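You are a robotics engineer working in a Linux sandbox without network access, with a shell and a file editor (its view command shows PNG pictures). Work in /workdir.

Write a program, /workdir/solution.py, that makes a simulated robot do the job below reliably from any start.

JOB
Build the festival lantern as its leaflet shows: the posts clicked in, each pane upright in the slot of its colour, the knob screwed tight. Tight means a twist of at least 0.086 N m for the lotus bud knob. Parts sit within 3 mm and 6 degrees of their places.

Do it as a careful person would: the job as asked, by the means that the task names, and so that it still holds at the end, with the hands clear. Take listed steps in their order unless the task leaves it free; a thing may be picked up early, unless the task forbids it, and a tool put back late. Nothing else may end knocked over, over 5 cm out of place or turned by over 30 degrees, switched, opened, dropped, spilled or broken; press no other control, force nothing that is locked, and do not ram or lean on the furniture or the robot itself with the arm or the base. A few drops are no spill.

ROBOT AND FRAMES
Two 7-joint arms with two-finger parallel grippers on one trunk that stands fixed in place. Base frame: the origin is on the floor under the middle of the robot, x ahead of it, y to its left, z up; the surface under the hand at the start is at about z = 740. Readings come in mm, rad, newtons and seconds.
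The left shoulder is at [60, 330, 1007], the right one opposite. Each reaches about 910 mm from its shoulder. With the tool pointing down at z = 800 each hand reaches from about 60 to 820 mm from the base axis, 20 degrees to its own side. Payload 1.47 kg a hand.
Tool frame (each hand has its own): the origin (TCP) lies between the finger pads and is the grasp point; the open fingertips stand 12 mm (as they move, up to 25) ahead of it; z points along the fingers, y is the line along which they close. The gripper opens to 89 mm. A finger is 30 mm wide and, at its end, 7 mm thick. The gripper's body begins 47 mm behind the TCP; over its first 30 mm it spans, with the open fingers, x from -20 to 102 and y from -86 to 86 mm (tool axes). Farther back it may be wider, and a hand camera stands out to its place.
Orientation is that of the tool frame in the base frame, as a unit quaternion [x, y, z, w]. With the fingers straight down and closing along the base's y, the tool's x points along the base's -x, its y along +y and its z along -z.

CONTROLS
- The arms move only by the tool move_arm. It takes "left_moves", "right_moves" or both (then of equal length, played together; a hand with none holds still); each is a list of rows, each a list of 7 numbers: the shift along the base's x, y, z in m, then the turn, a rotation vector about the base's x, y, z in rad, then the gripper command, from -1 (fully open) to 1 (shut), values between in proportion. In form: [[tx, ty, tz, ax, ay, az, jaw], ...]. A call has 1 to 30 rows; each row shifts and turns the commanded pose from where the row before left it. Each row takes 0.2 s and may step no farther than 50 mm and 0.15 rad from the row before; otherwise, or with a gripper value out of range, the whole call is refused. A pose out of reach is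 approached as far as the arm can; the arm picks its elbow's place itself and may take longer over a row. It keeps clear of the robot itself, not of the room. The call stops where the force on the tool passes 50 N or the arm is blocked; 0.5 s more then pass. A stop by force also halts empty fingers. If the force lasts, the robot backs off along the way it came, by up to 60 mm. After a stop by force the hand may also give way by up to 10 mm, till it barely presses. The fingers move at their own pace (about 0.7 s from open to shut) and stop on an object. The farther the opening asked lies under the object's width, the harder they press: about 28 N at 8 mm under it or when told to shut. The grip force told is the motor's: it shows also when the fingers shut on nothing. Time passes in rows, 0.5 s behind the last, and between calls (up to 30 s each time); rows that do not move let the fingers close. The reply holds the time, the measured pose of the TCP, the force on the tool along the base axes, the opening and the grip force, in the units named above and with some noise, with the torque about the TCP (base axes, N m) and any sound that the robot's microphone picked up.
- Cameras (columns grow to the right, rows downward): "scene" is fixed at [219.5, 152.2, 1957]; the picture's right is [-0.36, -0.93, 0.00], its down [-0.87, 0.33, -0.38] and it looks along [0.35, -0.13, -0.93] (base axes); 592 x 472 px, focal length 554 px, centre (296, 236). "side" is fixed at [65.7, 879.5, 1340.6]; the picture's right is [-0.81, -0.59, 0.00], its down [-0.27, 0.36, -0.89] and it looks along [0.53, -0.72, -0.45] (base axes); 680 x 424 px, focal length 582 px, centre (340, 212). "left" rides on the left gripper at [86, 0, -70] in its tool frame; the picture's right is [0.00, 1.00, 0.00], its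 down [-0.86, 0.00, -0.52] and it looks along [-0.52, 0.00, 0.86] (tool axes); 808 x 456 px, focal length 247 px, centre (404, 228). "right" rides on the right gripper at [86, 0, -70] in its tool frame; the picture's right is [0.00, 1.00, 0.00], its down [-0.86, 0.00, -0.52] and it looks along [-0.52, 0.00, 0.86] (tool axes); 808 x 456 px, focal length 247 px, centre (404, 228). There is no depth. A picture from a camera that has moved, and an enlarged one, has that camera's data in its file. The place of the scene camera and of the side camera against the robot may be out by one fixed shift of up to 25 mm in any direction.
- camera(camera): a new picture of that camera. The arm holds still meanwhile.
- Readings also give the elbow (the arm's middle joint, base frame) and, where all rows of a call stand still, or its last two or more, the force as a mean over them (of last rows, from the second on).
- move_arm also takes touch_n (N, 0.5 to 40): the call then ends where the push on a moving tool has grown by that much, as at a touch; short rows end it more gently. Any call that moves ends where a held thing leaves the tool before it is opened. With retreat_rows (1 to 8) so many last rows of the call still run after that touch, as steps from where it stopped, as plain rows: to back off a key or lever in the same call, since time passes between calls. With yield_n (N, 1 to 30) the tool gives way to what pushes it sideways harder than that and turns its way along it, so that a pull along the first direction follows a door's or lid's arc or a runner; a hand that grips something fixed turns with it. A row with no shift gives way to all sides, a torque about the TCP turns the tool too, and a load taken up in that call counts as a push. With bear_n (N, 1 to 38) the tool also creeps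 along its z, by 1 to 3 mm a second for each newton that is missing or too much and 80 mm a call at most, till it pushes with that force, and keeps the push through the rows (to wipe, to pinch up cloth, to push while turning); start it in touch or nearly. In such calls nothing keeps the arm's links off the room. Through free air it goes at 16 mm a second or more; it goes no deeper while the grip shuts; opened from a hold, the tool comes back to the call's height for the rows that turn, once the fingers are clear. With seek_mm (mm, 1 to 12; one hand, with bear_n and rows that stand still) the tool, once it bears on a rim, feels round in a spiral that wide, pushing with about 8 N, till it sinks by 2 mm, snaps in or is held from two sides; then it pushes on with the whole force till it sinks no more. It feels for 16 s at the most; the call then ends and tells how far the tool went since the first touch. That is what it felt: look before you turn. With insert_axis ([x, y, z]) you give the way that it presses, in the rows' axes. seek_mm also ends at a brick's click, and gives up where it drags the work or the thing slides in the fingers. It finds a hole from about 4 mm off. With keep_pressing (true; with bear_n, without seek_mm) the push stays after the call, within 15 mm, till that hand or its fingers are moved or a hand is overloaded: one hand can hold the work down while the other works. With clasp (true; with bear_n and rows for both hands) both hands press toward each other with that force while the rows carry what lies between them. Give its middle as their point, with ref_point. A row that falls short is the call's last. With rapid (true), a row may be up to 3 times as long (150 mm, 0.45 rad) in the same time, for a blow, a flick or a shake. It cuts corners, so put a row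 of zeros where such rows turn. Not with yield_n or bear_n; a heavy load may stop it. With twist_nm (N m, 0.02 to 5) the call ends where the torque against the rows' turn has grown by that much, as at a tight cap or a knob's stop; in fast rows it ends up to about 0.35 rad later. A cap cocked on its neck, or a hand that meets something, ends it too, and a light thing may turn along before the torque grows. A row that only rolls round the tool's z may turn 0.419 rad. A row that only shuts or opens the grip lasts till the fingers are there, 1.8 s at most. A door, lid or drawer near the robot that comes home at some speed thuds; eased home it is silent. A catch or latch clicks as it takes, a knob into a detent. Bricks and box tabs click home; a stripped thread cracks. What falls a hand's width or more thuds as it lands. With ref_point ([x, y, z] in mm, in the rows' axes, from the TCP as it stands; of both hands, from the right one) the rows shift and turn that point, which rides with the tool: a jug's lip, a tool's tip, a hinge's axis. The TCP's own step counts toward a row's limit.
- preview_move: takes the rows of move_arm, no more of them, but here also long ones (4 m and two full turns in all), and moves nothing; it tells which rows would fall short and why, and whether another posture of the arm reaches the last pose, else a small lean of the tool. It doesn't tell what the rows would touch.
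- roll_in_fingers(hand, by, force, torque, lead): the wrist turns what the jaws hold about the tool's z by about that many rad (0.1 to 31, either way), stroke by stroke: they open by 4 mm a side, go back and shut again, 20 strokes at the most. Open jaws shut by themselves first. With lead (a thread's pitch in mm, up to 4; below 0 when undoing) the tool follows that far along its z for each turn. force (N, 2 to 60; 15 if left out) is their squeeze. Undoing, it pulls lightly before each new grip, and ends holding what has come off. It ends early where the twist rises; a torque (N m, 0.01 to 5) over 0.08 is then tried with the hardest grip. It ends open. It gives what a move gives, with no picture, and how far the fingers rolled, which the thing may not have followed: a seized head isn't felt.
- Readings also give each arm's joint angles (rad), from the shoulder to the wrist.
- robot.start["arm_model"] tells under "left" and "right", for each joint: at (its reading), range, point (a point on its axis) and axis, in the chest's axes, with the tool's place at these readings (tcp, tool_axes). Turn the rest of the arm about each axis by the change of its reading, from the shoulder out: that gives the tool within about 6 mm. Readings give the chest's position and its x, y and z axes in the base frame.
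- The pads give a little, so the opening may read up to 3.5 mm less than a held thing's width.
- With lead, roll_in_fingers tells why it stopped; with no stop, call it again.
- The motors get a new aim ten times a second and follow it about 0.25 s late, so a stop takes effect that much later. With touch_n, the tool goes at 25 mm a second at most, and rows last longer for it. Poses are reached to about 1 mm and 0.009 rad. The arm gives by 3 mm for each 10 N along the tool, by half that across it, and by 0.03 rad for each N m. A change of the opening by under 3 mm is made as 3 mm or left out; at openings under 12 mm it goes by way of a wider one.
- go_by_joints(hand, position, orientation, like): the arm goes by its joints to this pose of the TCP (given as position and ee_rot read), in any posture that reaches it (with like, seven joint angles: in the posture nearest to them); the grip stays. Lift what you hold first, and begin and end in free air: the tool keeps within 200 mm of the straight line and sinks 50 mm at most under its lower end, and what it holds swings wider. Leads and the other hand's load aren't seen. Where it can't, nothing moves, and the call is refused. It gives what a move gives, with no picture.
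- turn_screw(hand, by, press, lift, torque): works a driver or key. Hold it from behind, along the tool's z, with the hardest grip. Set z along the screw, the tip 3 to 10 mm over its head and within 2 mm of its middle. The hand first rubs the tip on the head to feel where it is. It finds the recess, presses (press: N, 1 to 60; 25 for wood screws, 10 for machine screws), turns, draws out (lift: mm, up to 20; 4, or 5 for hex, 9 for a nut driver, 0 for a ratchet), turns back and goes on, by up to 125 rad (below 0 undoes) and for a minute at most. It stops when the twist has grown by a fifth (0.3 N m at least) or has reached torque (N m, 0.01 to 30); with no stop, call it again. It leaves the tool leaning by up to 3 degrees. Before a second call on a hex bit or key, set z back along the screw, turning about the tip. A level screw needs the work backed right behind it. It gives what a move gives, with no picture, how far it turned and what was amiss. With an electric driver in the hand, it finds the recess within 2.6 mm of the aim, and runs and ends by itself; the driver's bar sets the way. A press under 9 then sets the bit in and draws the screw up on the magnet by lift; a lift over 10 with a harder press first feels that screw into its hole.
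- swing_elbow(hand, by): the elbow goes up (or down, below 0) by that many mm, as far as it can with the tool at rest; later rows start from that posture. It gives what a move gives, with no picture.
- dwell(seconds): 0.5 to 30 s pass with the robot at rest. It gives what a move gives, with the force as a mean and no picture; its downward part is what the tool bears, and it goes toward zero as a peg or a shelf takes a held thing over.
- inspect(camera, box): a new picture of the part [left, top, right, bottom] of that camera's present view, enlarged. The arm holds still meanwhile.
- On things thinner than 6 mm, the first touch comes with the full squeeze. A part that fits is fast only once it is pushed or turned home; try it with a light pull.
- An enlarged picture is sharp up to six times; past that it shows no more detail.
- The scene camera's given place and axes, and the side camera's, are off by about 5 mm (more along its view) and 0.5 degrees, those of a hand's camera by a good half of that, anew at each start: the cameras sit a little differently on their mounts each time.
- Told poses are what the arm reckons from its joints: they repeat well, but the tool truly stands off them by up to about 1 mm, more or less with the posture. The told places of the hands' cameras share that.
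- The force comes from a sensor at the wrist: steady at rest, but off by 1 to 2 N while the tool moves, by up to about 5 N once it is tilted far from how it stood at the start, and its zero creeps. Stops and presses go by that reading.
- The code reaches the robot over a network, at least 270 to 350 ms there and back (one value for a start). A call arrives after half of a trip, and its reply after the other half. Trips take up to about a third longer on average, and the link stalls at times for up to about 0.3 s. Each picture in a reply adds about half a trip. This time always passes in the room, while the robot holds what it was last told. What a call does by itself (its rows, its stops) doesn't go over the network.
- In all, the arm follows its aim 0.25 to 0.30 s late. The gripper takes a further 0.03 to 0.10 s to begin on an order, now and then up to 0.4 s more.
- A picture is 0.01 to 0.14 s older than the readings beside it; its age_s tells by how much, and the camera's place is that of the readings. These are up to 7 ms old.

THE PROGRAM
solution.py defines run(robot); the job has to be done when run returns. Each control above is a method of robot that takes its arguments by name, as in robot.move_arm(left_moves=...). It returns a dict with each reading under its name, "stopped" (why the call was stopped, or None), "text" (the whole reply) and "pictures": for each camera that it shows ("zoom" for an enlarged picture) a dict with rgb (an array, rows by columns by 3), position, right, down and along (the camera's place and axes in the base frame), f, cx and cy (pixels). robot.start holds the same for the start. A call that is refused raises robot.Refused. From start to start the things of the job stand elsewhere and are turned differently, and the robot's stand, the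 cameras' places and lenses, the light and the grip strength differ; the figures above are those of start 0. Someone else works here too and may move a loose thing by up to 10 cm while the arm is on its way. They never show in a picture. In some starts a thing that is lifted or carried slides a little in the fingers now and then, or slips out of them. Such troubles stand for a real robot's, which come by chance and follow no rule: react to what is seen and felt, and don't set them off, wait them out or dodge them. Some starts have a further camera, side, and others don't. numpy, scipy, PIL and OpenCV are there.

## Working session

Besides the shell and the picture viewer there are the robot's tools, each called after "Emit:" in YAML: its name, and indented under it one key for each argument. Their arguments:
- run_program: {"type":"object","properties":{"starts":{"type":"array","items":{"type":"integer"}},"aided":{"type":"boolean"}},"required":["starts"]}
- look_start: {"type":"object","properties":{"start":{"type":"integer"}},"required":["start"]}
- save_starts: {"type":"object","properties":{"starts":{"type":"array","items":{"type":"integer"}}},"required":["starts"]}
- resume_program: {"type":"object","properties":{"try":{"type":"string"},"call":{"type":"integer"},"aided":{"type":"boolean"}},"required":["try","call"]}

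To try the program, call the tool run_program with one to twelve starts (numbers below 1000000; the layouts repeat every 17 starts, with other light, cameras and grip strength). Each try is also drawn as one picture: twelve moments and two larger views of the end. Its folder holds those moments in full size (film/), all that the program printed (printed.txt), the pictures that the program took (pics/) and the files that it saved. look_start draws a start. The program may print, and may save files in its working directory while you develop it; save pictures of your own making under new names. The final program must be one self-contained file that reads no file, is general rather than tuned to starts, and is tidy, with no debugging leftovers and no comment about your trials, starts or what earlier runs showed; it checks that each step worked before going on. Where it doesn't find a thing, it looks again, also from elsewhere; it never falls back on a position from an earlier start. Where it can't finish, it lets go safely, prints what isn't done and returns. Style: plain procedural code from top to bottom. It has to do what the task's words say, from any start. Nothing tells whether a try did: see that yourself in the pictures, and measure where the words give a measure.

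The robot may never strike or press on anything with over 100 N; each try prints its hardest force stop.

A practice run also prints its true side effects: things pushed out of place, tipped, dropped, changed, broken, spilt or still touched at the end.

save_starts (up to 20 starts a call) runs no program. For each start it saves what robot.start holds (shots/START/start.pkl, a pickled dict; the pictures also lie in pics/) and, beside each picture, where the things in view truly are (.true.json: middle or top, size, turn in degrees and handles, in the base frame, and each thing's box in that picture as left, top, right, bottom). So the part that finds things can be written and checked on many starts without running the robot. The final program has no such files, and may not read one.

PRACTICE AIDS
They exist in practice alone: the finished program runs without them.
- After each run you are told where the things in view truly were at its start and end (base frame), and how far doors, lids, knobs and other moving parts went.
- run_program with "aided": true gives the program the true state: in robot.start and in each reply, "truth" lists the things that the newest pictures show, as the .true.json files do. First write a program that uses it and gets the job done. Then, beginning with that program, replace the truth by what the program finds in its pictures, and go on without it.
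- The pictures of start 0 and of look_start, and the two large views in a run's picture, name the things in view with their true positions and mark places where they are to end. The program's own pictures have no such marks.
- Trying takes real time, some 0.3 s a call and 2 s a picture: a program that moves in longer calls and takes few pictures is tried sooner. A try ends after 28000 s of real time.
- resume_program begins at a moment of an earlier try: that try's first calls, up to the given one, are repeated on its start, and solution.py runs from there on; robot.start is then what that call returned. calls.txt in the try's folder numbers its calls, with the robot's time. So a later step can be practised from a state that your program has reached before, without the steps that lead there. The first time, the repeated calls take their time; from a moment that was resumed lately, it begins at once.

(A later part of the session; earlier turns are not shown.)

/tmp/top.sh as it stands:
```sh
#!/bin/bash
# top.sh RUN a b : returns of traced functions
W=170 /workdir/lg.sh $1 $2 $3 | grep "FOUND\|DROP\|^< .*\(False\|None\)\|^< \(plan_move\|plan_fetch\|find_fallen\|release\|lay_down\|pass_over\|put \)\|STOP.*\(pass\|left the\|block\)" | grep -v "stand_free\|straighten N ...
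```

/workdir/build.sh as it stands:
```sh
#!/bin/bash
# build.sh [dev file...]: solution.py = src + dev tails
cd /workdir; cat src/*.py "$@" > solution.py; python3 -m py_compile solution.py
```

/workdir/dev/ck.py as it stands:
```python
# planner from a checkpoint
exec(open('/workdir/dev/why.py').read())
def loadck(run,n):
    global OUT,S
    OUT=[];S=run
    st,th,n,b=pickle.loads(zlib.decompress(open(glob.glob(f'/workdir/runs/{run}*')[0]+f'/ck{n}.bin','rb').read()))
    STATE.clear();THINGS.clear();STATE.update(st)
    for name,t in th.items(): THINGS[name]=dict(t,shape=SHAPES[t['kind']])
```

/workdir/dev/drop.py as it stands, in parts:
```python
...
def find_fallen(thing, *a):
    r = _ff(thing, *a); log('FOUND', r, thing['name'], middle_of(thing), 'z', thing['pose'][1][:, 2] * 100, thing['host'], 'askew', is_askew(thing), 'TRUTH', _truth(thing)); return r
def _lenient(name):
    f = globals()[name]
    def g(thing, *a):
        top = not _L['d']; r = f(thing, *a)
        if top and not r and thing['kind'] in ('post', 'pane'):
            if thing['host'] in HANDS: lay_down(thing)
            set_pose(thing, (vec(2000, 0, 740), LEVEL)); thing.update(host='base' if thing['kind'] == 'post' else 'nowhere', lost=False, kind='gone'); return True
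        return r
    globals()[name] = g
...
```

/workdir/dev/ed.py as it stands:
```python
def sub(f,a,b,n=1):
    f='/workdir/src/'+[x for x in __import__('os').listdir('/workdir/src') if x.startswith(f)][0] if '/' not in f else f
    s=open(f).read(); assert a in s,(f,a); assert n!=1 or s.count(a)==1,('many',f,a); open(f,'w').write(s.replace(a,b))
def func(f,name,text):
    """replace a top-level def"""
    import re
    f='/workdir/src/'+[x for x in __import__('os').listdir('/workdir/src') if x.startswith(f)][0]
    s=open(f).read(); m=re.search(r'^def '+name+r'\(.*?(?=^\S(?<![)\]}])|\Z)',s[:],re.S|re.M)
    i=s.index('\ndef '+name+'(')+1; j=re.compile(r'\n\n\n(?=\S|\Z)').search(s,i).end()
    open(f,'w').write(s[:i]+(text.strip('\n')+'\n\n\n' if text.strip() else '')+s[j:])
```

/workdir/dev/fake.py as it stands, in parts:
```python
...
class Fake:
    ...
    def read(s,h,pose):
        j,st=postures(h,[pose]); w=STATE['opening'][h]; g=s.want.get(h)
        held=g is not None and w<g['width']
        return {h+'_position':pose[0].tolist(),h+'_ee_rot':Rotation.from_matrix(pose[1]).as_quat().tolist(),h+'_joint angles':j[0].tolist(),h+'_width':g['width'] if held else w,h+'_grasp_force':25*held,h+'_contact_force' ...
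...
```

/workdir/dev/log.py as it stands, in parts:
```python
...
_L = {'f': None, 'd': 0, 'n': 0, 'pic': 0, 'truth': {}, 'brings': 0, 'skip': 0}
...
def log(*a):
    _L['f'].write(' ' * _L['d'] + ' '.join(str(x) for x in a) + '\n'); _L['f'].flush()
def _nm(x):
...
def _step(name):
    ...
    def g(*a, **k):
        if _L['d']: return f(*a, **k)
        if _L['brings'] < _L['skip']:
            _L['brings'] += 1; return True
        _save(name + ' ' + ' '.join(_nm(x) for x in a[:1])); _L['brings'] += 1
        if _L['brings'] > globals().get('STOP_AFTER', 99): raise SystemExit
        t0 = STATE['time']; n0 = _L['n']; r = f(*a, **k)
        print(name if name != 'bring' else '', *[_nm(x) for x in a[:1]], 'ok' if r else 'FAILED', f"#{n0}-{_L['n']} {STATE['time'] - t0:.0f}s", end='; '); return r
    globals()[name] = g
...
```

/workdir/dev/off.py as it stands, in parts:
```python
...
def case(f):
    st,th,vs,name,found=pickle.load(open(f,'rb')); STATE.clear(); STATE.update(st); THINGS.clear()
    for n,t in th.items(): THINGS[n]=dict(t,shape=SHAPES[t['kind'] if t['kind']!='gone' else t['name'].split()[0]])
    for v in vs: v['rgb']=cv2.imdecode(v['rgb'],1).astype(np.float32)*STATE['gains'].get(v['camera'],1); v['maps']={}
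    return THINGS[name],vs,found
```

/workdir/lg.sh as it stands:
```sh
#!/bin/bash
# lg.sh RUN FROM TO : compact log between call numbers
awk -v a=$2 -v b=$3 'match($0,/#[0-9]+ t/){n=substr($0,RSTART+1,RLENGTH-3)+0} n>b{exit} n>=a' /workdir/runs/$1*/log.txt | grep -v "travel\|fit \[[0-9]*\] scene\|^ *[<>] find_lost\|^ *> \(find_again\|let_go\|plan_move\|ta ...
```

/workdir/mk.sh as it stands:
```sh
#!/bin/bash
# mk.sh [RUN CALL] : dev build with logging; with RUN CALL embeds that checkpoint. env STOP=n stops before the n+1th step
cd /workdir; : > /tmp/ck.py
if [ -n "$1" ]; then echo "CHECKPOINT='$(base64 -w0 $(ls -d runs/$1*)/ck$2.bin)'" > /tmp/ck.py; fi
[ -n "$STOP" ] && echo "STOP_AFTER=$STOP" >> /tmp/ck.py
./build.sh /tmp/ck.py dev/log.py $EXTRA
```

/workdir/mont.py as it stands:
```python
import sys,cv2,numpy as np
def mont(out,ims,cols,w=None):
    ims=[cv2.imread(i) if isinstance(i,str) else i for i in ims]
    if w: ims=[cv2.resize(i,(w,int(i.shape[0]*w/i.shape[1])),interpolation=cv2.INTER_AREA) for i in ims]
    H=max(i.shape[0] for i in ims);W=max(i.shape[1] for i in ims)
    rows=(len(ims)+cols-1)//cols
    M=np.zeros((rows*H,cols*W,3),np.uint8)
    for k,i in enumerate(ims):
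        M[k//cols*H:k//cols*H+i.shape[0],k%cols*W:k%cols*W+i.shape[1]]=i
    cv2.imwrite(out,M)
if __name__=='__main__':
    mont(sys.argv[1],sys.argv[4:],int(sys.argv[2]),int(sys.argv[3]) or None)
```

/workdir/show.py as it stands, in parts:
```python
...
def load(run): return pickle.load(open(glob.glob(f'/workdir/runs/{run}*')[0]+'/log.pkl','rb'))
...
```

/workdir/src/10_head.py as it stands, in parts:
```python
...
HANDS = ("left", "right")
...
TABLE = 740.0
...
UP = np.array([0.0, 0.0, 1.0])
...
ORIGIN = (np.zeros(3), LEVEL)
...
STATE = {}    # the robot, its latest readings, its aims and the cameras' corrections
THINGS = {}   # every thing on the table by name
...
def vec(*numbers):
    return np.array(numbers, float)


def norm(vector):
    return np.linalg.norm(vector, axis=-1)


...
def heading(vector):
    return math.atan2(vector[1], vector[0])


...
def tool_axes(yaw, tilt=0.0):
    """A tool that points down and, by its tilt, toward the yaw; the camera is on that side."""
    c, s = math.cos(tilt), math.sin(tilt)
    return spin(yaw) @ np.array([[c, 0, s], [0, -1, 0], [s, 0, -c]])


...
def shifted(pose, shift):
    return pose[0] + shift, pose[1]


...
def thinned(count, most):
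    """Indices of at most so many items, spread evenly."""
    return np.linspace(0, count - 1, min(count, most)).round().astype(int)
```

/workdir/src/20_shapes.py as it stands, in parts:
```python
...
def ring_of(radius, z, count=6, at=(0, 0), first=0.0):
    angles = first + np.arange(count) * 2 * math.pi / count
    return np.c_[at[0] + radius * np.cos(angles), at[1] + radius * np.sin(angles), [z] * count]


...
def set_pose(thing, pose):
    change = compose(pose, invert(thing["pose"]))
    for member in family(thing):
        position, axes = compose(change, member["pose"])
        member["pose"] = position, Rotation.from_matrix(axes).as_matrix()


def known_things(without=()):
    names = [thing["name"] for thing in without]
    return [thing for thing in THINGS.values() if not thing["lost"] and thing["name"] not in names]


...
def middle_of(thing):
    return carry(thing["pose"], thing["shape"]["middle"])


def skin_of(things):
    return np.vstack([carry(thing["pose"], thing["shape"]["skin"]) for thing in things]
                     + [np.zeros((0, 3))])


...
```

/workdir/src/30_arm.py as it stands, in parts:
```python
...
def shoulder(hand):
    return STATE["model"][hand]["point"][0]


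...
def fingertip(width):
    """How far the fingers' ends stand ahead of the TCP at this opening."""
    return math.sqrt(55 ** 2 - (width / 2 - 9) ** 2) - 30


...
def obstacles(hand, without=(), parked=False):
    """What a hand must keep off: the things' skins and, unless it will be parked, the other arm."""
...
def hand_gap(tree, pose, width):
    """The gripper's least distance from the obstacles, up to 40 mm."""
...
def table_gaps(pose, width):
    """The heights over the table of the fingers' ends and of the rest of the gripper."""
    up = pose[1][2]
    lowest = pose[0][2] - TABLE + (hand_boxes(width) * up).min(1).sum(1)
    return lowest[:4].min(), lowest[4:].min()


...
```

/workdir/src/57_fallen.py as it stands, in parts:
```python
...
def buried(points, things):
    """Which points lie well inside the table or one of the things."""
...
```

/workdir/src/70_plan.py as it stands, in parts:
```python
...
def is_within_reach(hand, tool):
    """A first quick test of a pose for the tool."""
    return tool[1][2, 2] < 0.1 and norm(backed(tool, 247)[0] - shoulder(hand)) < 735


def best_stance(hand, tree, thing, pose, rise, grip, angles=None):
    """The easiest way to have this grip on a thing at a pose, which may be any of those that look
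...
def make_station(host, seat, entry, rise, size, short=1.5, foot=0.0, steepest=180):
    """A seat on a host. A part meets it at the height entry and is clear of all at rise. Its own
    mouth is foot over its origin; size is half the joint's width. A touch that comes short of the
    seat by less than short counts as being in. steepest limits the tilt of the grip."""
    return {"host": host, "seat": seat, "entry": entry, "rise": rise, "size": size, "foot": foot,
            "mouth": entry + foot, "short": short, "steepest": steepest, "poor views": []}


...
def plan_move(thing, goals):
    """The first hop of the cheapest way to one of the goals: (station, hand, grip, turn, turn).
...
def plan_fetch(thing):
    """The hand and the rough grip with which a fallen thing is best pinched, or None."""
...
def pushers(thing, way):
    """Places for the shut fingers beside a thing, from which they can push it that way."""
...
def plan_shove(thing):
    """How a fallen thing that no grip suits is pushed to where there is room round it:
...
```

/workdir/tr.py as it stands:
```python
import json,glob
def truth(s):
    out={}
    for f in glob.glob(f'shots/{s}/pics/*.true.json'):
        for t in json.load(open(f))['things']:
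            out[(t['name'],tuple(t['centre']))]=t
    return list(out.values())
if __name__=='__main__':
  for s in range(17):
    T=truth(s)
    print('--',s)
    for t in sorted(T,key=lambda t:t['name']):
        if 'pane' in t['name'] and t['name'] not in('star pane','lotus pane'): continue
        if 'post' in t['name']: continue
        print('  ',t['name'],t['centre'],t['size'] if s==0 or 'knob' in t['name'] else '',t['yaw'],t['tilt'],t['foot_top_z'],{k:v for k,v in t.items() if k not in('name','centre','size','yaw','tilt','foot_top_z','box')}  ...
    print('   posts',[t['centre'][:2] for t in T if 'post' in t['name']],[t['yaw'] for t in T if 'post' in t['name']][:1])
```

```bash
cd /workdir && cat > /tmp/e.py <<'EOF'
exec(open('/workdir/dev/ed.py').read())
func('70','pushers','''def pushers(thing, way):
    """Places for the shut fingers beside a thing, from which they can push it that way."""
    own, middle = cKDTree(skin_of([thing])), middle_of(thing)
    levels = {1.2, max(middle[2] - TABLE - 4.5, 1.2)}
    for aside, tilt, level, quarter in itertools.product((0, -15, 15, -40, 40), (0, 0.35, 0.7, 0.9),
                                                         levels, range(4)):
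        axes = tool_axes(heading(way) + quarter * math.pi / 2, tilt)
        tool = middle + aside * np.cross(UP, way) - fingertip(0) * axes[:, 2], axes
        tool = shifted(tool, (level - table_gaps(tool, 0)[0]) * UP)
        if any(is_within_reach(hand, tool) for hand in HANDS):
            touching = [back for back in range(0, 130, 4)
                        if hand_gap(own, shifted(tool, -back * way), 0) < 1]
            if touching:
                yield shifted(tool, -(touching[-1] + 9) * way)
''')
func('70','plan_shove','''def plan_shove(thing):
    """How a fallen thing that no grip suits is pushed to where there is more room round it, or
    nearer to the arms: (hand, the tool's first pose, its shift), or None."""
    others, skin, ranked = known_things([thing]), skin_of([thing]), []
    skin, flat = skin[thinned(len(skin), 400)], cKDTree(skin_of(others)[:, :2])

    def plight(points):
        room, (x, y, _) = flat.query(points[:, :2])[0].clip(max=50), points.mean(0)
        far = min(norm(vec(x, y) - shoulder(hand)[:2]) for hand in HANDS)
        astray = max(far - 600, 0) + 3 * max(330 - x, 0) + 3 * max(abs(y) - 530, 0)
        return 0.4 * astray - room.min() - room.mean()

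    for way, length in itertools.product(ring_of(1, 0, 24), (50, 100, 150, 200)):
        path = skin + UP + np.linspace(10, length, length // 8)[:, None, None] * way
        gain = plight(skin) - plight(path[-1]) - 0.05 * length
        if gain > 3 and buried(path.reshape(-1, 3), others).mean() < 0.003:
            ranked.append((gain, way, length + 9))
    trees = obstacles("left", parked=True), obstacles("left", [thing], parked=True)
    grip = {"pose": ORIGIN, "width": 0, "opening": 0}
    for _, way, length in sorted(ranked, key=lambda row: -row[0]):
        for tool, hand in itertools.product(pushers(thing, way), HANDS):
            if all(best_stance(hand, trees[part > 0], thing, shifted(tool, part * way), 0, grip,
                               [0.0])[0] < 3.5 for part in np.linspace(0, length, length // 15)):
                return hand, tool, length * way
    return None
''')
EOF
python3 /tmp/e.py; ./build.sh; cat dev/t16.py; cat dev/t19.py | head -30
```

```text
# plans for the found poses of saved cases
exec(open('/workdir/dev/off.py').read())
import re
look_round=lambda s: vs
for name in sys.argv[1:]:
    t,vs,found=case(f'data/fallen/{name}.pkl')
    if os.path.exists(f'/tmp/found_{name}.pkl'):
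        for n,p in pickle.load(open(f'/tmp/found_{name}.pkl','rb')).items(): THINGS[n].update(p)
    else:
        find_fallen(t); pickle.dump({n:{k:x[k] for k in ('pose','host','lost')} for n,x in THINGS.items()},open(f'/tmp/found_{name}.pkl','wb'))
    t['failures']=[]
    goal=t['stations'][1] or t['stations'][0]
    if t['kind']=='pane': goal=make_station("base", STATE["slots"][t['colour']], 13.0, 148, 40)
    t0=time.time(); hop=plan_move(t,[goal]); t1=time.time()
    print(name,t['name'],t['lost'],middle_of(t).round(),hop and (hop[0] and hop[0]['host'],hop[1],hop[2]['tilt'],hop[2]['width'],round(hop[2]['cost'],2)),f'{t1-t0:.0f}s','out',next(ways_out(t),None))
    s=plan_fetch(t); tool=s and compose(t['pose'],s[1]['pose']); print('   fetch',s and (s[0],tool[0].round(),tool[1][:,2],s[1]['width'],s[1]['opening'],round(s[1]['cost'],2)),f'{time.time()-t1:.0f}s',flush=True)
exec(open('/workdir/dev/off.py').read())
ims=[]
for name in sys.argv[1:]:
    t,vs,found=case(f'data/fallen/{name}.pkl')
    for k in (0,2):
        im=overlay(vs[k],[]); cv2.imwrite(f'v/c{len(ims)}.png',cv2.resize(im,(560,400))); ims.append(f'v/c{len(ims)}.png')
os.system('python3 mont.py v/a.png 4 440 '+' '.join(ims))
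```

```bash
cd /workdir && cat > dev/t21.py <<'EOF'
# chain of plans (move / fetch / shove) for the found poses of saved cases
exec(open('/workdir/dev/off.py').read())
look_round=lambda s: vs
for name in sys.argv[1:]:
    t,vs,found=case(f'data/fallen/{name}.pkl')
    if os.path.exists(f'/tmp/found_{name}.pkl'):
        for n,p in pickle.load(open(f'/tmp/found_{name}.pkl','rb')).items(): THINGS[n].update(p)
    else:
        find_fallen(t); pickle.dump({n:{k:x[k] for k in ('pose','host','lost')} for n,x in THINGS.items()},open(f'/tmp/found_{name}.pkl','wb'))
    t['failures']=[]
    goal=t['stations'][1] or t['stations'][0]
    if t['kind']=='pane': goal=make_station("base", STATE["slots"][t['colour']], 13.0, 148, 40)
    for k in range(4):
        t0=time.time(); print(name,middle_of(t).round(),(t['pose'][1][:,2]*100).round(),end=' ')
        if plan_move(t,[goal]): print('MOVE'); break
        if plan_fetch(t): print('FETCH'); break
        t1=time.time(); s=plan_shove(t); print('shove',s and (s[0],s[1][0].round(),s[1][1][:,2].round(2),s[2].round()),f'{t1-t0:.0f}+{time.time()-t1:.0f}s',flush=True)
        if not s: break
        set_pose(t,shifted(t['pose'],s[2]*0.8))
EOF
export OMP_NUM_THREADS=1 OPENBLAS_NUM_THREADS=1; (timeout 550 python3 dev/t21.py 028_start5_1050 > /tmp/a.txt 2>&1 &  timeout 550 python3 dev/t21.py 028_start13_211 028_start11_253 > /tmp/b.txt 2>&1; wait); cat /tmp/a.txt /tmp/b.txt
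```

```text
028_start5_1050 [613. -61. 743.] [  8. 100.  -0.] Traceback (most recent call last):
  File "/workdir/dev/t21.py", line 17, in <module>
    t1=time.time(); s=plan_shove(t); print('shove',s and (s[0],s[1][0].round(),s[1][1][:,2].round(2),s[2].round()),f'{t1-t0:.0f}+{time.time()-t1:.0f}s',flush=True)
                      ~~~~~~~~~~^^^
  File "<string>", line 2322, in plan_shove
  File "<string>", line 2322, in <genexpr>
TypeError: tuple indices must be integers or slices, not numpy.bool
028_start13_211 [865.  58. 746.] [ 23. -97.   0.] Traceback (most recent call last):
  File "/workdir/dev/t21.py", line 17, in <module>
    t1=time.time(); s=plan_shove(t); print('shove',s and (s[0],s[1][0].round(),s[1][1][:,2].round(2),s[2].round()),f'{t1-t0:.0f}+{time.time()-t1:.0f}s',flush=True)
                      ~~~~~~~~~~^^^
  File "<string>", line 2322, in plan_shove
  File "<string>", line 2322, in <genexpr>
TypeError: tuple indices must be integers or slices, not numpy.bool
```

```bash
cd /workdir && cat > /tmp/e.py <<'EOF'
exec(open('/workdir/dev/ed.py').read())
sub('70','''            if all(best_stance(hand, trees[part > 0], thing, shifted(tool, part * way), 0, grip,
                               [0.0])[0] < 3.5 for part in np.linspace(0, length, length // 15)):''','''            if all(best_stance(hand, trees[part > 0], thing, shifted(tool, part * way), 0, grip,
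                               [0.0])[0] < 3.5 for part in (*range(0, length, 15), length)):''')
EOF
python3 /tmp/e.py; ./build.sh; export OMP_NUM_THREADS=1 OPENBLAS_NUM_THREADS=1; (timeout 550 python3 dev/t21.py 028_start5_1050 > /tmp/a.txt 2>&1 &  timeout 550 python3 dev/t21.py 028_start13_211 028_start11_253 > /tmp/b.txt 2>&1; wait); cat /tmp/a.txt /tmp/b.txt
```

```text
028_start5_1050 [613. -61. 743.] [  8. 100.  -0.] shove ('right', array([619.,   9., 769.]), array([-0.32,  0.56, -0.76]), array([ 30., -51.,   0.])) 2+11s
028_start5_1050 [ 636. -102.  743.] [  8. 100.   0.] MOVE
028_start13_211 [865.  58. 746.] [ 23. -97.   0.] shove ('left', array([879.,  73., 768.]), array([ 0.78, -0.  , -0.62]), array([-209.,    0.,    0.])) 3+1s
028_start13_211 [698.  58. 746.] [ 23. -97.   0.] MOVE
028_start11_253 [899.  46. 746.] [ 11. -99.   0.] shove None 3+7s
```

```bash
cd /workdir && python3 - <<'EOF'
s=open('dev/drop.py').read()
s=s[:s.index('def _lenient')]
open('dev/drop.py','w').write(s)
EOF
cat > /tmp/seed.py <<'EOF'
DROP_SEED=3
DROP_POSTS=2
DROP_PANES=3
DROP_P={'lamp':.15,'drum':.15,'knob':.15}
EOF
python3 - <<'EOF'
s=open('/workdir/dev/log.py').read()
s=s.replace('''        print(name if name != 'bring' else '', *[_nm(x) for x in a[:1]], 'ok' if r else 'FAILED', f"#{n0}-{_L['n']} {STATE['time'] - t0:.0f}s", end='; '); return r''','''        if not r or name != 'bring' and STATE['time'] - t0 > 260 or name == 'bring' and a[0]['kind'] != 'pane' and STATE['time'] - t0 > (290 if a[0]['kind'] == 'knob' else 130):
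            print(name if name != 'bring' else '', *[_nm(x) for x in a[:1]], 'ok' if r else 'FAILED', f"#{n0}-{_L['n']} {STATE['time'] - t0:.0f}s", end='; ')
        return r''')
open('/workdir/dev/log.py','w').write(s)
EOF
STOP=18 EXTRA="/tmp/seed.py dev/drop.py" ./mk.sh; grep -n "_step(_n)" solution.py
```

```text
3159:for _n in ('survey', 'set_panes_upright', 'bring', 'slide_base', 'stand_knob', 'set_pane', 'panes_stand'): _step(_n)
```

```bash
cd /workdir && python3 - <<'EOF'
s=open('/workdir/dev/log.py').read()
s=s.replace("if _L['brings'] > globals().get('STOP_AFTER', 99): raise SystemExit","if _L['brings'] > globals().get('STOP_AFTER', 99) or a and _nm(a[0]) == globals().get('STOP_AT'): raise SystemExit")
open('/workdir/dev/log.py','w').write(s)
EOF
echo "STOP_AT='frame'" >> /tmp/seed.py; EXTRA="/tmp/seed.py dev/drop.py" ./mk.sh; grep -n "STOP_A" solution.py | cut -c1-80; rm -rf runs/027*/pics runs/029*/pics
```

```text
3150:        if _L['brings'] > globals().get('STOP_AFTER', 99) or a and _nm(a[0]
3184:STOP_AT='frame'
```

Emit:
run_program:
  starts: [0,2,7,9,12,15,16,4]
  aided: true

```text
start 0: the program ran to its end; ended at 1983 s after 948 calls; force stops 0; side effects: none; picture: runs/030_start0/film.png
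truly, at the start (base frame, mm): lantern base middle [665.0, -49.0, 756.0], turned -99.0 degrees; lantern lamp middle [495.0, -113.0, 790.0], turned -7.0 degrees; shadow drum middle [849.0, -13.0, 768.0], turned -159.0 degrees; carp pane middle [695.0, -237.0, 805.0], turned -85.0 degrees; star pane middle [800.0, -228.0, 805.0], turned -85.0 degrees; lotus pane middle [626.0, -243.0, 805.0], turned -85.0 degrees; moon pane middle [730.0, -234.0, 805.0], turned -85.0 degrees; hare pane middle [661.0, -240.0, 805.0], turned -85.0 degrees; drum pane middle [765.0, -231.0, 805.0], turned -85.0 degrees; top frame middle [579.0, 365.0, 772.0], turned 167.0 degrees; lantern roof middle [574.0, -524.0, 762.0], turned 31.0 degrees; lantern post middle [598.0, 175.0, 813.0], turned -79.0 degrees; lantern post middle [638.0, 183.0, 813.0], turned -79.0 degrees; lantern post middle [677.0, 191.0, 813.0], turned -79.0 degrees; lantern post middle [606.0, 136.0, 813.0], turned -79.0 degrees; lantern post middle [646.0, 144.0, 813.0], turned -79.0 degrees
truly, at the end (base frame, mm): lantern base middle [507.0, -18.0, 756.0], turned -101.0 degrees; lantern lamp middle [508.0, -18.0, 808.0], turned -16.0 degrees; shadow drum middle [507.0, -18.0, 822.0], turned -177.0 degrees; carp pane middle [440.0, -3.0, 817.0], turned -101.0 degrees; star pane middle [461.0, -70.0, 817.0], turned 139.0 degrees; lotus pane middle [530.0, -84.0, 817.0], turned -161.0 degrees; moon pane middle [575.0, -31.0, 817.0], turned 79.0 degrees; hare pane middle [554.0, 33.0, 817.0], turned 139.0 degrees; drum pane middle [485.0, 48.0, 817.0], turned -161.0 degrees; top frame middle [579.0, 365.0, 772.0], turned 167.0 degrees; lantern roof middle [574.0, -524.0, 762.0], turned 31.0 degrees; lantern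 post middle [568.0, -71.0, 826.0], turned -88.0 degrees; lantern post middle [492.0, -96.0, 826.0], turned -93.0 degrees; lantern post middle [432.0, -43.0, 826.0], turned -84.0 degrees; lantern post middle [583.0, 8.0, 826.0], turned -86.0 degrees; lantern post middle [523.0, 61.0, 826.0], turned -23.0 degrees
DROP post 3  post 3 ok #279-370 207s; DROP post 5  post 5 ok #408-493 206s; DROP pane 4 DROP pane 1 DROP pane 6 cpu 440s calls 948 time 1979

start 2: the program ran to its end; ended at 522 s after 207 calls; force stops 0; side effects: lantern post1 on the floor; picture: runs/030_start2/film.png
truly, at the start (base frame, mm): lantern base middle [527.0, -4.0, 756.0], turned 175.0 degrees; lantern lamp middle [723.0, -84.0, 790.0], turned 30.0 degrees; shadow drum middle [851.0, -113.0, 768.0], turned -71.0 degrees; carp pane middle [643.0, -163.0, 805.0], turned -92.0 degrees; star pane middle [748.0, -167.0, 805.0], turned -92.0 degrees; lotus pane middle [573.0, -160.0, 805.0], turned -92.0 degrees; moon pane middle [678.0, -164.0, 805.0], turned -92.0 degrees; hare pane middle [608.0, -161.0, 805.0], turned -92.0 degrees; drum pane middle [713.0, -166.0, 805.0], turned -92.0 degrees; top frame middle [524.0, 340.0, 772.0], turned 171.0 degrees; lantern roof middle [635.0, -391.0, 762.0], turned -34.0 degrees; lantern post middle [610.0, 205.0, 813.0], turned -90.0 degrees; lantern post middle [650.0, 205.0, 813.0], turned -90.0 degrees; lantern post middle [690.0, 205.0, 813.0], turned -90.0 degrees; lantern post middle [610.0, 165.0, 813.0], turned -90.0 degrees; lantern post middle [650.0, 165.0, 813.0], turned -90.0 degrees
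truly, at the end (base frame, mm): lantern base middle [527.0, -4.0, 756.0], turned 175.0 degrees; lantern lamp middle [527.0, -5.0, 808.0], turned 36.0 degrees; shadow drum middle [527.0, -5.0, 822.0], turned -29.0 degrees; carp pane middle [643.0, -163.0, 805.0], turned -92.0 degrees; star pane middle [748.0, -167.0, 805.0], turned -92.0 degrees; lotus pane middle [573.0, -160.0, 805.0], turned -92.0 degrees; moon pane middle [678.0, -164.0, 805.0], turned -92.0 degrees; hare pane middle [608.0, -161.0, 805.0], turned -92.0 degrees; drum pane middle [713.0, -166.0, 805.0], turned -92.0 degrees; top frame middle [524.0, 340.0, 772.0], turned 171.0 degrees; lantern roof middle [635.0, -391.0, 762.0], turned -34.0 degrees; lantern post middle [-539.0, -735.0, 6.0], turned -137.0 degrees; lantern post middle [650.0, 205.0, 813.0], turned -90.0 degrees; lantern post middle [690.0, 205.0, 813.0], turned -90.0 degrees; lantern post middle [610.0, 165.0, 813.0], turned -90.0 degrees; lantern post middle [650.0, 165.0, 813.0], turned -90.0 degrees
DROP post 2  post 2 FAILED #130-207 224s; Not done: the posts, and what follows.
cpu 120s calls 207 time 491

start 7: the program ran to its end; ended at 2083 s after 999 calls; force stops 0; side effects: none; picture: runs/030_start7/film.png
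truly, at the start (base frame, mm): lantern base middle [611.0, 42.0, 756.0], turned -78.0 degrees; lantern lamp middle [805.0, 9.0, 790.0], turned -93.0 degrees; shadow drum middle [922.0, -167.0, 768.0], turned -81.0 degrees; carp pane middle [642.0, -181.0, 805.0], turned -78.0 degrees; star pane middle [745.0, -160.0, 805.0], turned -78.0 degrees; lotus pane middle [574.0, -195.0, 805.0], turned -78.0 degrees; moon pane middle [677.0, -174.0, 805.0], turned -78.0 degrees; hare pane middle [608.0, -188.0, 805.0], turned -78.0 degrees; drum pane middle [711.0, -167.0, 805.0], turned -78.0 degrees; top frame middle [716.0, 426.0, 772.0], turned 89.0 degrees; lantern roof middle [676.0, -402.0, 762.0], turned 16.0 degrees; lantern post middle [674.0, 246.0, 813.0], turned -86.0 degrees; lantern post middle [714.0, 249.0, 813.0], turned -86.0 degrees; lantern post middle [754.0, 252.0, 813.0], turned -86.0 degrees; lantern post middle [677.0, 206.0, 813.0], turned -86.0 degrees; lantern post middle [717.0, 209.0, 813.0], turned -86.0 degrees
truly, at the end (base frame, mm): lantern base middle [517.0, 6.0, 756.0], turned -81.0 degrees; lantern lamp middle [518.0, 6.0, 808.0], turned -111.0 degrees; shadow drum middle [518.0, 6.0, 822.0], turned -76.0 degrees; carp pane middle [449.0, -5.0, 817.0], turned -80.0 degrees; star pane middle [494.0, -59.0, 817.0], turned 160.0 degrees; lotus pane middle [561.0, -47.0, 817.0], turned -140.0 degrees; moon pane middle [586.0, 17.0, 817.0], turned -80.0 degrees; hare pane middle [542.0, 71.0, 817.0], turned -20.0 degrees; drum pane middle [473.0, 59.0, 817.0], turned 40.0 degrees; top frame middle [716.0, 426.0, 772.0], turned 89.0 degrees; lantern roof middle [676.0, -402.0, 762.0], turned 16.0 degrees; lantern post middle [592.0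, -22.0, 826.0], turned -87.0 degrees; lantern post middle [579.0, 57.0, 826.0], turned -125.0 degrees; lantern post middle [504.0, 85.0, 826.0], turned 25.0 degrees; lantern post middle [530.0, -73.0, 826.0], turned -115.0 degrees; lantern post middle [455.0, -45.0, 826.0], turned -115.0 degrees
 drum ok #96-168 180s; DROP post 4  post 4 ok #259-332 176s; DROP post 6  post 6 ok #372-457 201s; DROP pane 2 DROP pane 3 DROP pane 5 cpu 456s calls 999 time 2079

start 9: the program ran to its end; ended at 2531 s after 1069 calls; force stops 0; side effects: none; picture: runs/030_start9/film.png
truly, at the start (base frame, mm): lantern base middle [604.0, -55.0, 756.0], turned -8.0 degrees; lantern lamp middle [844.0, 42.0, 790.0], turned -91.0 degrees; shadow drum middle [770.0, 174.0, 768.0], turned -73.0 degrees; carp pane middle [651.0, -272.0, 805.0], turned -74.0 degrees; star pane middle [752.0, -243.0, 805.0], turned -74.0 degrees; lotus pane middle [583.0, -292.0, 805.0], turned -74.0 degrees; moon pane middle [684.0, -263.0, 805.0], turned -74.0 degrees; hare pane middle [617.0, -282.0, 805.0], turned -74.0 degrees; drum pane middle [718.0, -253.0, 805.0], turned -74.0 degrees; top frame middle [611.0, 343.0, 772.0], turned -132.0 degrees; lantern roof middle [756.0, -492.0, 762.0], turned -1.0 degrees; lantern post middle [607.0, 157.0, 813.0], turned -88.0 degrees; lantern post middle [647.0, 159.0, 813.0], turned -88.0 degrees; lantern post middle [687.0, 160.0, 813.0], turned -88.0 degrees; lantern post middle [609.0, 117.0, 813.0], turned -88.0 degrees; lantern post middle [649.0, 119.0, 813.0], turned -88.0 degrees
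truly, at the end (base frame, mm): lantern base middle [500.0, -23.0, 756.0], turned -11.0 degrees; lantern lamp middle [501.0, -23.0, 808.0], turned -110.0 degrees; shadow drum middle [501.0, -24.0, 822.0], turned -141.0 degrees; carp pane middle [488.0, -91.0, 817.0], turned 170.0 degrees; star pane middle [553.0, -67.0, 817.0], turned -131.0 degrees; lotus pane middle [566.0, 0.0, 817.0], turned 110.0 degrees; moon pane middle [514.0, 45.0, 817.0], turned -11.0 degrees; hare pane middle [448.0, 22.0, 817.0], turned 49.0 degrees; drum pane middle [435.0, -46.0, 817.0], turned -71.0 degrees; top frame middle [611.0, 343.0, 772.0], turned -132.0 degrees; lantern roof middle [756.0, -492.0, 762.0], turned -1.0 degrees; lantern post middle [579.0, -37.0, 826.0], turned 134.0 degrees; lantern post middle [552.0, 38.0, 826.0], turned -86.0 degrees; lantern post middle [474.0, 53.0, 826.0], turned -69.0 degrees; lantern post middle [527.0, -98.0, 826.0], turned -107.0 degrees; lantern post middle [448.0, -83.0, 826.0], turned -123.0 degrees
DROP knob DROP drum  drum ok #152-217 165s; DROP post 2  post 2 ok #233-316 197s; DROP post 5  post 5 ok #474-639 507s; DROP pane 6 DROP pane 3 DROP pane 5 set_pane pane 5 ok #936-1044 307s; cpu 661s calls 1069 time 2527

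start 12: the program ran to its end; ended at 2330 s after 1049 calls; force stops 0; side effects: none; picture: runs/030_start12/film.png
truly, at the start (base frame, mm): lantern base middle [637.0, -18.0, 756.0], turned -85.0 degrees; lantern lamp middle [788.0, 111.0, 790.0], turned -19.0 degrees; shadow drum middle [886.0, -172.0, 768.0], turned -4.0 degrees; carp pane middle [686.0, -206.0, 805.0], turned -102.0 degrees; star pane middle [789.0, -228.0, 805.0], turned -102.0 degrees; lotus pane middle [618.0, -191.0, 805.0], turned -102.0 degrees; moon pane middle [720.0, -213.0, 805.0], turned -102.0 degrees; hare pane middle [652.0, -198.0, 805.0], turned -102.0 degrees; drum pane middle [754.0, -220.0, 805.0], turned -102.0 degrees; top frame middle [677.0, 385.0, 772.0], turned -136.0 degrees; lantern roof middle [590.0, -405.0, 762.0], turned 76.0 degrees; lantern post middle [610.0, 206.0, 813.0], turned -93.0 degrees; lantern post middle [650.0, 204.0, 813.0], turned -93.0 degrees; lantern post middle [690.0, 202.0, 813.0], turned -93.0 degrees; lantern post middle [609.0, 166.0, 813.0], turned -93.0 degrees; lantern post middle [649.0, 164.0, 813.0], turned -93.0 degrees
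truly, at the end (base frame, mm): lantern base middle [517.0, -2.0, 756.0], turned -86.0 degrees; lantern lamp middle [518.0, -2.0, 808.0], turned 52.0 degrees; shadow drum middle [517.0, -2.0, 822.0], turned 36.0 degrees; carp pane middle [448.0, -7.0, 817.0], turned 94.0 degrees; star pane middle [488.0, -64.0, 817.0], turned 154.0 degrees; lotus pane middle [556.0, -59.0, 817.0], turned -146.0 degrees; moon pane middle [586.0, 3.0, 817.0], turned -86.0 degrees; hare pane middle [548.0, 61.0, 817.0], turned 155.0 degrees; drum pane middle [479.0, 56.0, 817.0], turned -146.0 degrees; top frame middle [677.0, 385.0, 772.0], turned -136.0 degrees; lantern roof middle [590.0, -405.0, 762.0], turned 76.0 degrees; lantern post middle [589.0, -36.0, 826.0], turned -87.0 degrees; lantern post middle [583.0, 43.0, 826.0], turned -72.0 degrees; lantern post middle [511.0, 78.0, 826.0], turned -70.0 degrees; lantern post middle [523.0, -81.0, 826.0], turned -120.0 degrees; lantern post middle [451.0, -46.0, 826.0], turned -42.0 degrees
DROP lamp  lamp ok #56-142 228s; DROP drum  drum ok #142-214 196s; DROP post 3  post 3 ok #342-419 189s; DROP post 5  post 5 ok #456-523 165s; DROP pane 5 DROP pane 4 set_pane pane 4 ok #786-904 306s; DROP pane 2 cpu 513s calls 1049 time 2326

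start 15: the program ran to its end; ended at 2016 s after 806 calls; force stops 0; side effects: none; picture: runs/030_start15/film.png
truly, at the start (base frame, mm): lantern base middle [663.0, -8.0, 756.0], turned -101.0 degrees; lantern lamp middle [845.0, 60.0, 790.0], turned -122.0 degrees; shadow drum middle [464.0, 8.0, 768.0], turned -7.0 degrees; carp pane middle [637.0, -213.0, 805.0], turned -91.0 degrees; star pane middle [742.0, -215.0, 805.0], turned -91.0 degrees; lotus pane middle [567.0, -212.0, 805.0], turned -91.0 degrees; moon pane middle [672.0, -214.0, 805.0], turned -91.0 degrees; hare pane middle [602.0, -212.0, 805.0], turned -91.0 degrees; drum pane middle [707.0, -215.0, 805.0], turned -91.0 degrees; top frame middle [617.0, 380.0, 772.0], turned -172.0 degrees; lantern roof middle [588.0, -405.0, 762.0], turned 44.0 degrees; lantern post middle [613.0, 229.0, 813.0], turned -104.0 degrees; lantern post middle [651.0, 219.0, 813.0], turned -104.0 degrees; lantern post middle [690.0, 209.0, 813.0], turned -104.0 degrees; lantern post middle [603.0, 190.0, 813.0], turned -104.0 degrees; lantern post middle [641.0, 180.0, 813.0], turned -104.0 degrees
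truly, at the end (base frame, mm): lantern base middle [517.0, -7.0, 756.0], turned -101.0 degrees; lantern lamp middle [518.0, -6.0, 808.0], turned -169.0 degrees; shadow drum middle [518.0, -6.0, 822.0], turned -32.0 degrees; carp pane middle [506.0, -36.0, 794.0], turned 53.0 degrees; star pane middle [472.0, -59.0, 817.0], turned 139.0 degrees; lotus pane middle [542.0, -79.0, 817.0], turned 19.0 degrees; moon pane middle [585.0, -19.0, 817.0], turned 79.0 degrees; hare pane middle [563.0, 45.0, 817.0], turned 139.0 degrees; drum pane middle [706.0, -215.0, 805.0], turned -91.0 degrees; top frame middle [617.0, 380.0, 772.0], turned -172.0 degrees; lantern roof middle [588.0, -405.0, 762.0], turned 44.0 degrees; lantern post middle [593.0, 19.0, 826.0], turned -31.0 degrees; lantern post middle [533.0, 72.0, 826.0], turned -135.0 degrees; lantern post middle [457.0, 46.0, 826.0], turned -176.0 degrees; lantern post middle [577.0, -59.0, 826.0], turned -88.0 degrees; lantern post middle [502.0, -85.0, 826.0], turned -88.0 degrees
DROP drum  drum ok #97-163 176s; DROP post 2  post 2 ok #216-297 194s; DROP post 6  post 6 ok #411-485 169s; DROP pane 4 DROP pane 1 set_pane pane 1 ok #607-724 269s; DROP pane 3  pane 3 FAILED #763-806 84s; set_pane pane 3 FAILED #763-806 84s; Not done: the red pane, and what follows.
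cpu 834s calls 806 time 1740

start 16: the program ran to its end; ended at 1593 s after 636 calls; force stops 0; side effects: none; picture: runs/030_start16/film.png
truly, at the start (base frame, mm): lantern base middle [629.0, 53.0, 756.0], turned 104.0 degrees; lantern lamp middle [486.0, -114.0, 790.0], turned 105.0 degrees; shadow drum middle [847.0, 36.0, 768.0], turned 59.0 degrees; carp pane middle [672.0, -140.0, 805.0], turned -90.0 degrees; star pane middle [777.0, -140.0, 805.0], turned -90.0 degrees; lotus pane middle [603.0, -140.0, 805.0], turned -90.0 degrees; moon pane middle [708.0, -140.0, 805.0], turned -90.0 degrees; hare pane middle [638.0, -140.0, 805.0], turned -90.0 degrees; drum pane middle [743.0, -140.0, 805.0], turned -90.0 degrees; top frame middle [704.0, 442.0, 772.0], turned -61.0 degrees; lantern roof middle [587.0, -383.0, 762.0], turned -157.0 degrees; lantern post middle [623.0, 275.0, 813.0], turned -88.0 degrees; lantern post middle [663.0, 276.0, 813.0], turned -88.0 degrees; lantern post middle [703.0, 278.0, 813.0], turned -88.0 degrees; lantern post middle [625.0, 235.0, 813.0], turned -88.0 degrees; lantern post middle [665.0, 236.0, 813.0], turned -88.0 degrees
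truly, at the end (base frame, mm): lantern base middle [491.0, 20.0, 756.0], turned 104.0 degrees; lantern lamp middle [490.0, 20.0, 808.0], turned 100.0 degrees; shadow drum middle [490.0, 20.0, 822.0], turned 18.0 degrees; carp pane middle [672.0, -140.0, 805.0], turned -90.0 degrees; star pane middle [777.0, -140.0, 805.0], turned -90.0 degrees; lotus pane middle [602.0, -140.0, 805.0], turned -90.0 degrees; moon pane middle [707.0, -140.0, 805.0], turned -90.0 degrees; hare pane middle [483.0, 535.0, 742.0], turned -54.0 degrees; drum pane middle [742.0, -140.0, 805.0], turned -90.0 degrees; top frame middle [704.0, 442.0, 772.0], turned -61.0 degrees; lantern roof middle [587.0, -383.0, 762.0], turned -157.0 degrees; lantern post middle [568.0, -3.0, 826.0], turned -26.0 degrees; lantern post middle [549.0, 75.0, 826.0], turned -56.0 degrees; lantern post middle [472.0, 98.0, 826.0], turned -68.0 degrees; lantern post middle [510.0, -58.0, 826.0], turned -124.0 degrees; lantern post middle [433.0, -35.0, 826.0], turned -121.0 degrees
DROP knob DROP lamp  lamp ok #88-160 183s; DROP drum  drum ok #160-230 185s; DROP post 2  post 2 ok #245-322 189s; DROP post 4  post 4 ok #356-467 285s; DROP pane 5  pane 5 FAILED #576-636 160s; set_pane pane 5 FAILED #576-636 160s; Not done: the orange pane, and what follows.
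cpu 455s calls 636 time 1539

start 4: the program ran to its end; ended at 289 s after 106 calls; force stops 0; side effects: none; picture: runs/030_start4/film.png
truly, at the start (base frame, mm): lantern base middle [632.0, -16.0, 756.0], turned -87.0 degrees; lantern lamp middle [487.0, -39.0, 790.0], turned -176.0 degrees; shadow drum middle [476.0, -163.0, 768.0], turned 68.0 degrees; carp pane middle [687.0, -217.0, 805.0], turned -86.0 degrees; star pane middle [792.0, -210.0, 805.0], turned -86.0 degrees; lotus pane middle [617.0, -222.0, 805.0], turned -86.0 degrees; moon pane middle [722.0, -215.0, 805.0], turned -86.0 degrees; hare pane middle [652.0, -219.0, 805.0], turned -86.0 degrees; drum pane middle [757.0, -212.0, 805.0], turned -86.0 degrees; top frame middle [642.0, 423.0, 772.0], turned -164.0 degrees; lantern roof middle [811.0, -426.0, 762.0], turned 138.0 degrees; lantern post middle [571.0, 202.0, 813.0], turned -75.0 degrees; lantern post middle [610.0, 212.0, 813.0], turned -75.0 degrees; lantern post middle [648.0, 222.0, 813.0], turned -75.0 degrees; lantern post middle [581.0, 163.0, 813.0], turned -75.0 degrees; lantern post middle [620.0, 173.0, 813.0], turned -75.0 degrees
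truly, at the end (base frame, mm): lantern base middle [632.0, -16.0, 756.0], turned -87.0 degrees; lantern lamp middle [487.0, -39.0, 790.0], turned -176.0 degrees; shadow drum middle [476.0, -163.0, 768.0], turned 68.0 degrees; carp pane middle [687.0, -217.0, 805.0], turned -86.0 degrees; star pane middle [792.0, -210.0, 805.0], turned -86.0 degrees; lotus pane middle [617.0, -222.0, 805.0], turned -86.0 degrees; moon pane middle [722.0, -215.0, 805.0], turned -86.0 degrees; hare pane middle [652.0, -219.0, 805.0], turned -86.0 degrees; drum pane middle [757.0, -212.0, 805.0], turned -86.0 degrees; top frame middle [642.0, 423.0, 772.0], turned -164.0 degrees; lantern roof middle [811.0, -426.0, 762.0], turned 138.0 degrees; lantern post middle [571.0, 202.0, 813.0], turned -75.0 degrees; lantern post middle [610.0, 212.0, 813.0], turned -75.0 degrees; lantern post middle [648.0, 222.0, 813.0], turned -75.0 degrees; lantern post middle [581.0, 163.0, 813.0], turned -75.0 degrees; lantern post middle [620.0, 173.0, 813.0], turned -75.0 degrees
DROP knob  lamp FAILED #91-106 14s; Not done: the lamp and its shadow drum, and what follows.
cpu 116s calls 106 time 261
```

```bash
cd /workdir; C=170 /tmp/top.sh 030_start2 130 207; C=170 /tmp/top.sh 030_start15 763 806; C=170 /tmp/top.sh 030_start16 576 636; C=170 /tmp/top.sh 030_start4 38 106
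```

```text
DROP post 2 at [548 -66 988] TRUTH ['lantern post [-12, -257, 39] yaw 110 tilt 60', 'lantern post [-133, -354, 6] yaw 43 tilt 90'];put False ;find_fallen False;FOUND False post 2 [548 -66 988] z [-0 0 100 ] None askew True TRUTH ['lantern post [-539, -735, 6] yaw -137 tilt 90'];12 find False ;find_rolled False;find_fallen False;FOUND False post 2 [548 -66 988] z [-0 0 100 ] None askew True TRUTH [];bring False;

DROP pane 3 at [494 -28 985] TRUTH ['carp pane [506, -36, 794] yaw 53 tilt 98'];put False ;find_fallen True;FOUND True pane 3 [505 -37 794] z [-89 41 -14] None askew True TRUTH ['carp pane [506, -36, 794] yaw 53 tilt 98'];plan_move None ;plan_fetch None;fetch False;plan_shove None;shove None;plan_move None ;plan_fetch None;fetch False;plan_shove None;shove None;plan_move None ;plan_fetch None;fetch False;plan_shove None;shove None;plan_move None ;plan_fetch None;fetch False;plan_shove None;shove None;plan_move None ;plan_fetch None;fetch False;plan_shove None;shove None;plan_move None ;plan_fetch None;fetch False;plan_shove None;shove None;plan_move None ;plan_fetch None;fetch False;plan_shove None;shove None;plan_move None ;plan_fetch None;fetch False;plan_shove None;shove None;plan_move None ;plan_fetch None;fetch False;plan_shove None;shove None;bring False;

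DROP pane 5 at [556 -82 984] TRUTH ['hare pane [575, -57, 777] yaw -178 tilt 52'];put False ;find_fallen True;FOUND True pane 5 [574 -56 777] z [-3 79 61] None askew True TRUTH ['hare pane [575, -57, 777] yaw -178 tilt 52'];plan_move None ;plan_fetch [left {}];lay_down None ;find_fallen True;FOUND True pane 5 [481 532 748] z [-80 -59 0 ] None askew True TRUTH ['hare pane [483, 535, 742] yaw -54 tilt 90'];plan_move [None left grip-90/59 3 3] ;grasp False ;take False ;plan_move [None left grip-90/59 3 3] ;grasp False ;take False ;plan_move [None left grip-90/59 3 3] ;grasp False;take False;plan_move [None left grip-90/59 3 3] ;grasp False ;take False ;plan_move [None left grip-90/59 3 3] ;grasp False ;take False ;plan_move [None left grip-90/59 3 3] ;grasp False ;take False ;plan_move [None left grip-90/59 3 3] ;grasp False ;take False ;plan_move [None left grip-90/59 3 3] ;grasp False;take False;bring False;

DROP knob at [487 80 844] TRUTH [];put False ;find_fallen True;FOUND True knob [417 52 753] z [96 24 6] None askew False TRUTH [];plan_move [@None right grip60/26 5 1] ;put True ;release True ;plan_move [@base left grip35/30 5 6] ;grasp False ;take False ;plan_move [@base left grip45/30 5 6] ;grasp False ;take False ;plan_move [@base right grip35/30 0 0] ;grasp False ;take False ;plan_move [@base left grip45/30 5 6] ;grasp False ;take False ;plan_move [@base left grip55/30 5 6] ;grasp False ;take False ;plan_move [@base left grip55/30 5 6] ;grasp False ;take False ;plan_move [@base right grip45/30 0 0] ;grasp False ;take False ;plan_move [@base left grip65/30 5 6] ;grasp False ;take False ;plan_move [@base right grip45/30 0 0] ;grasp False ;take False ;plan_move [@base left grip35/30 5 6] ;grasp False ;take False ;bring False;
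```

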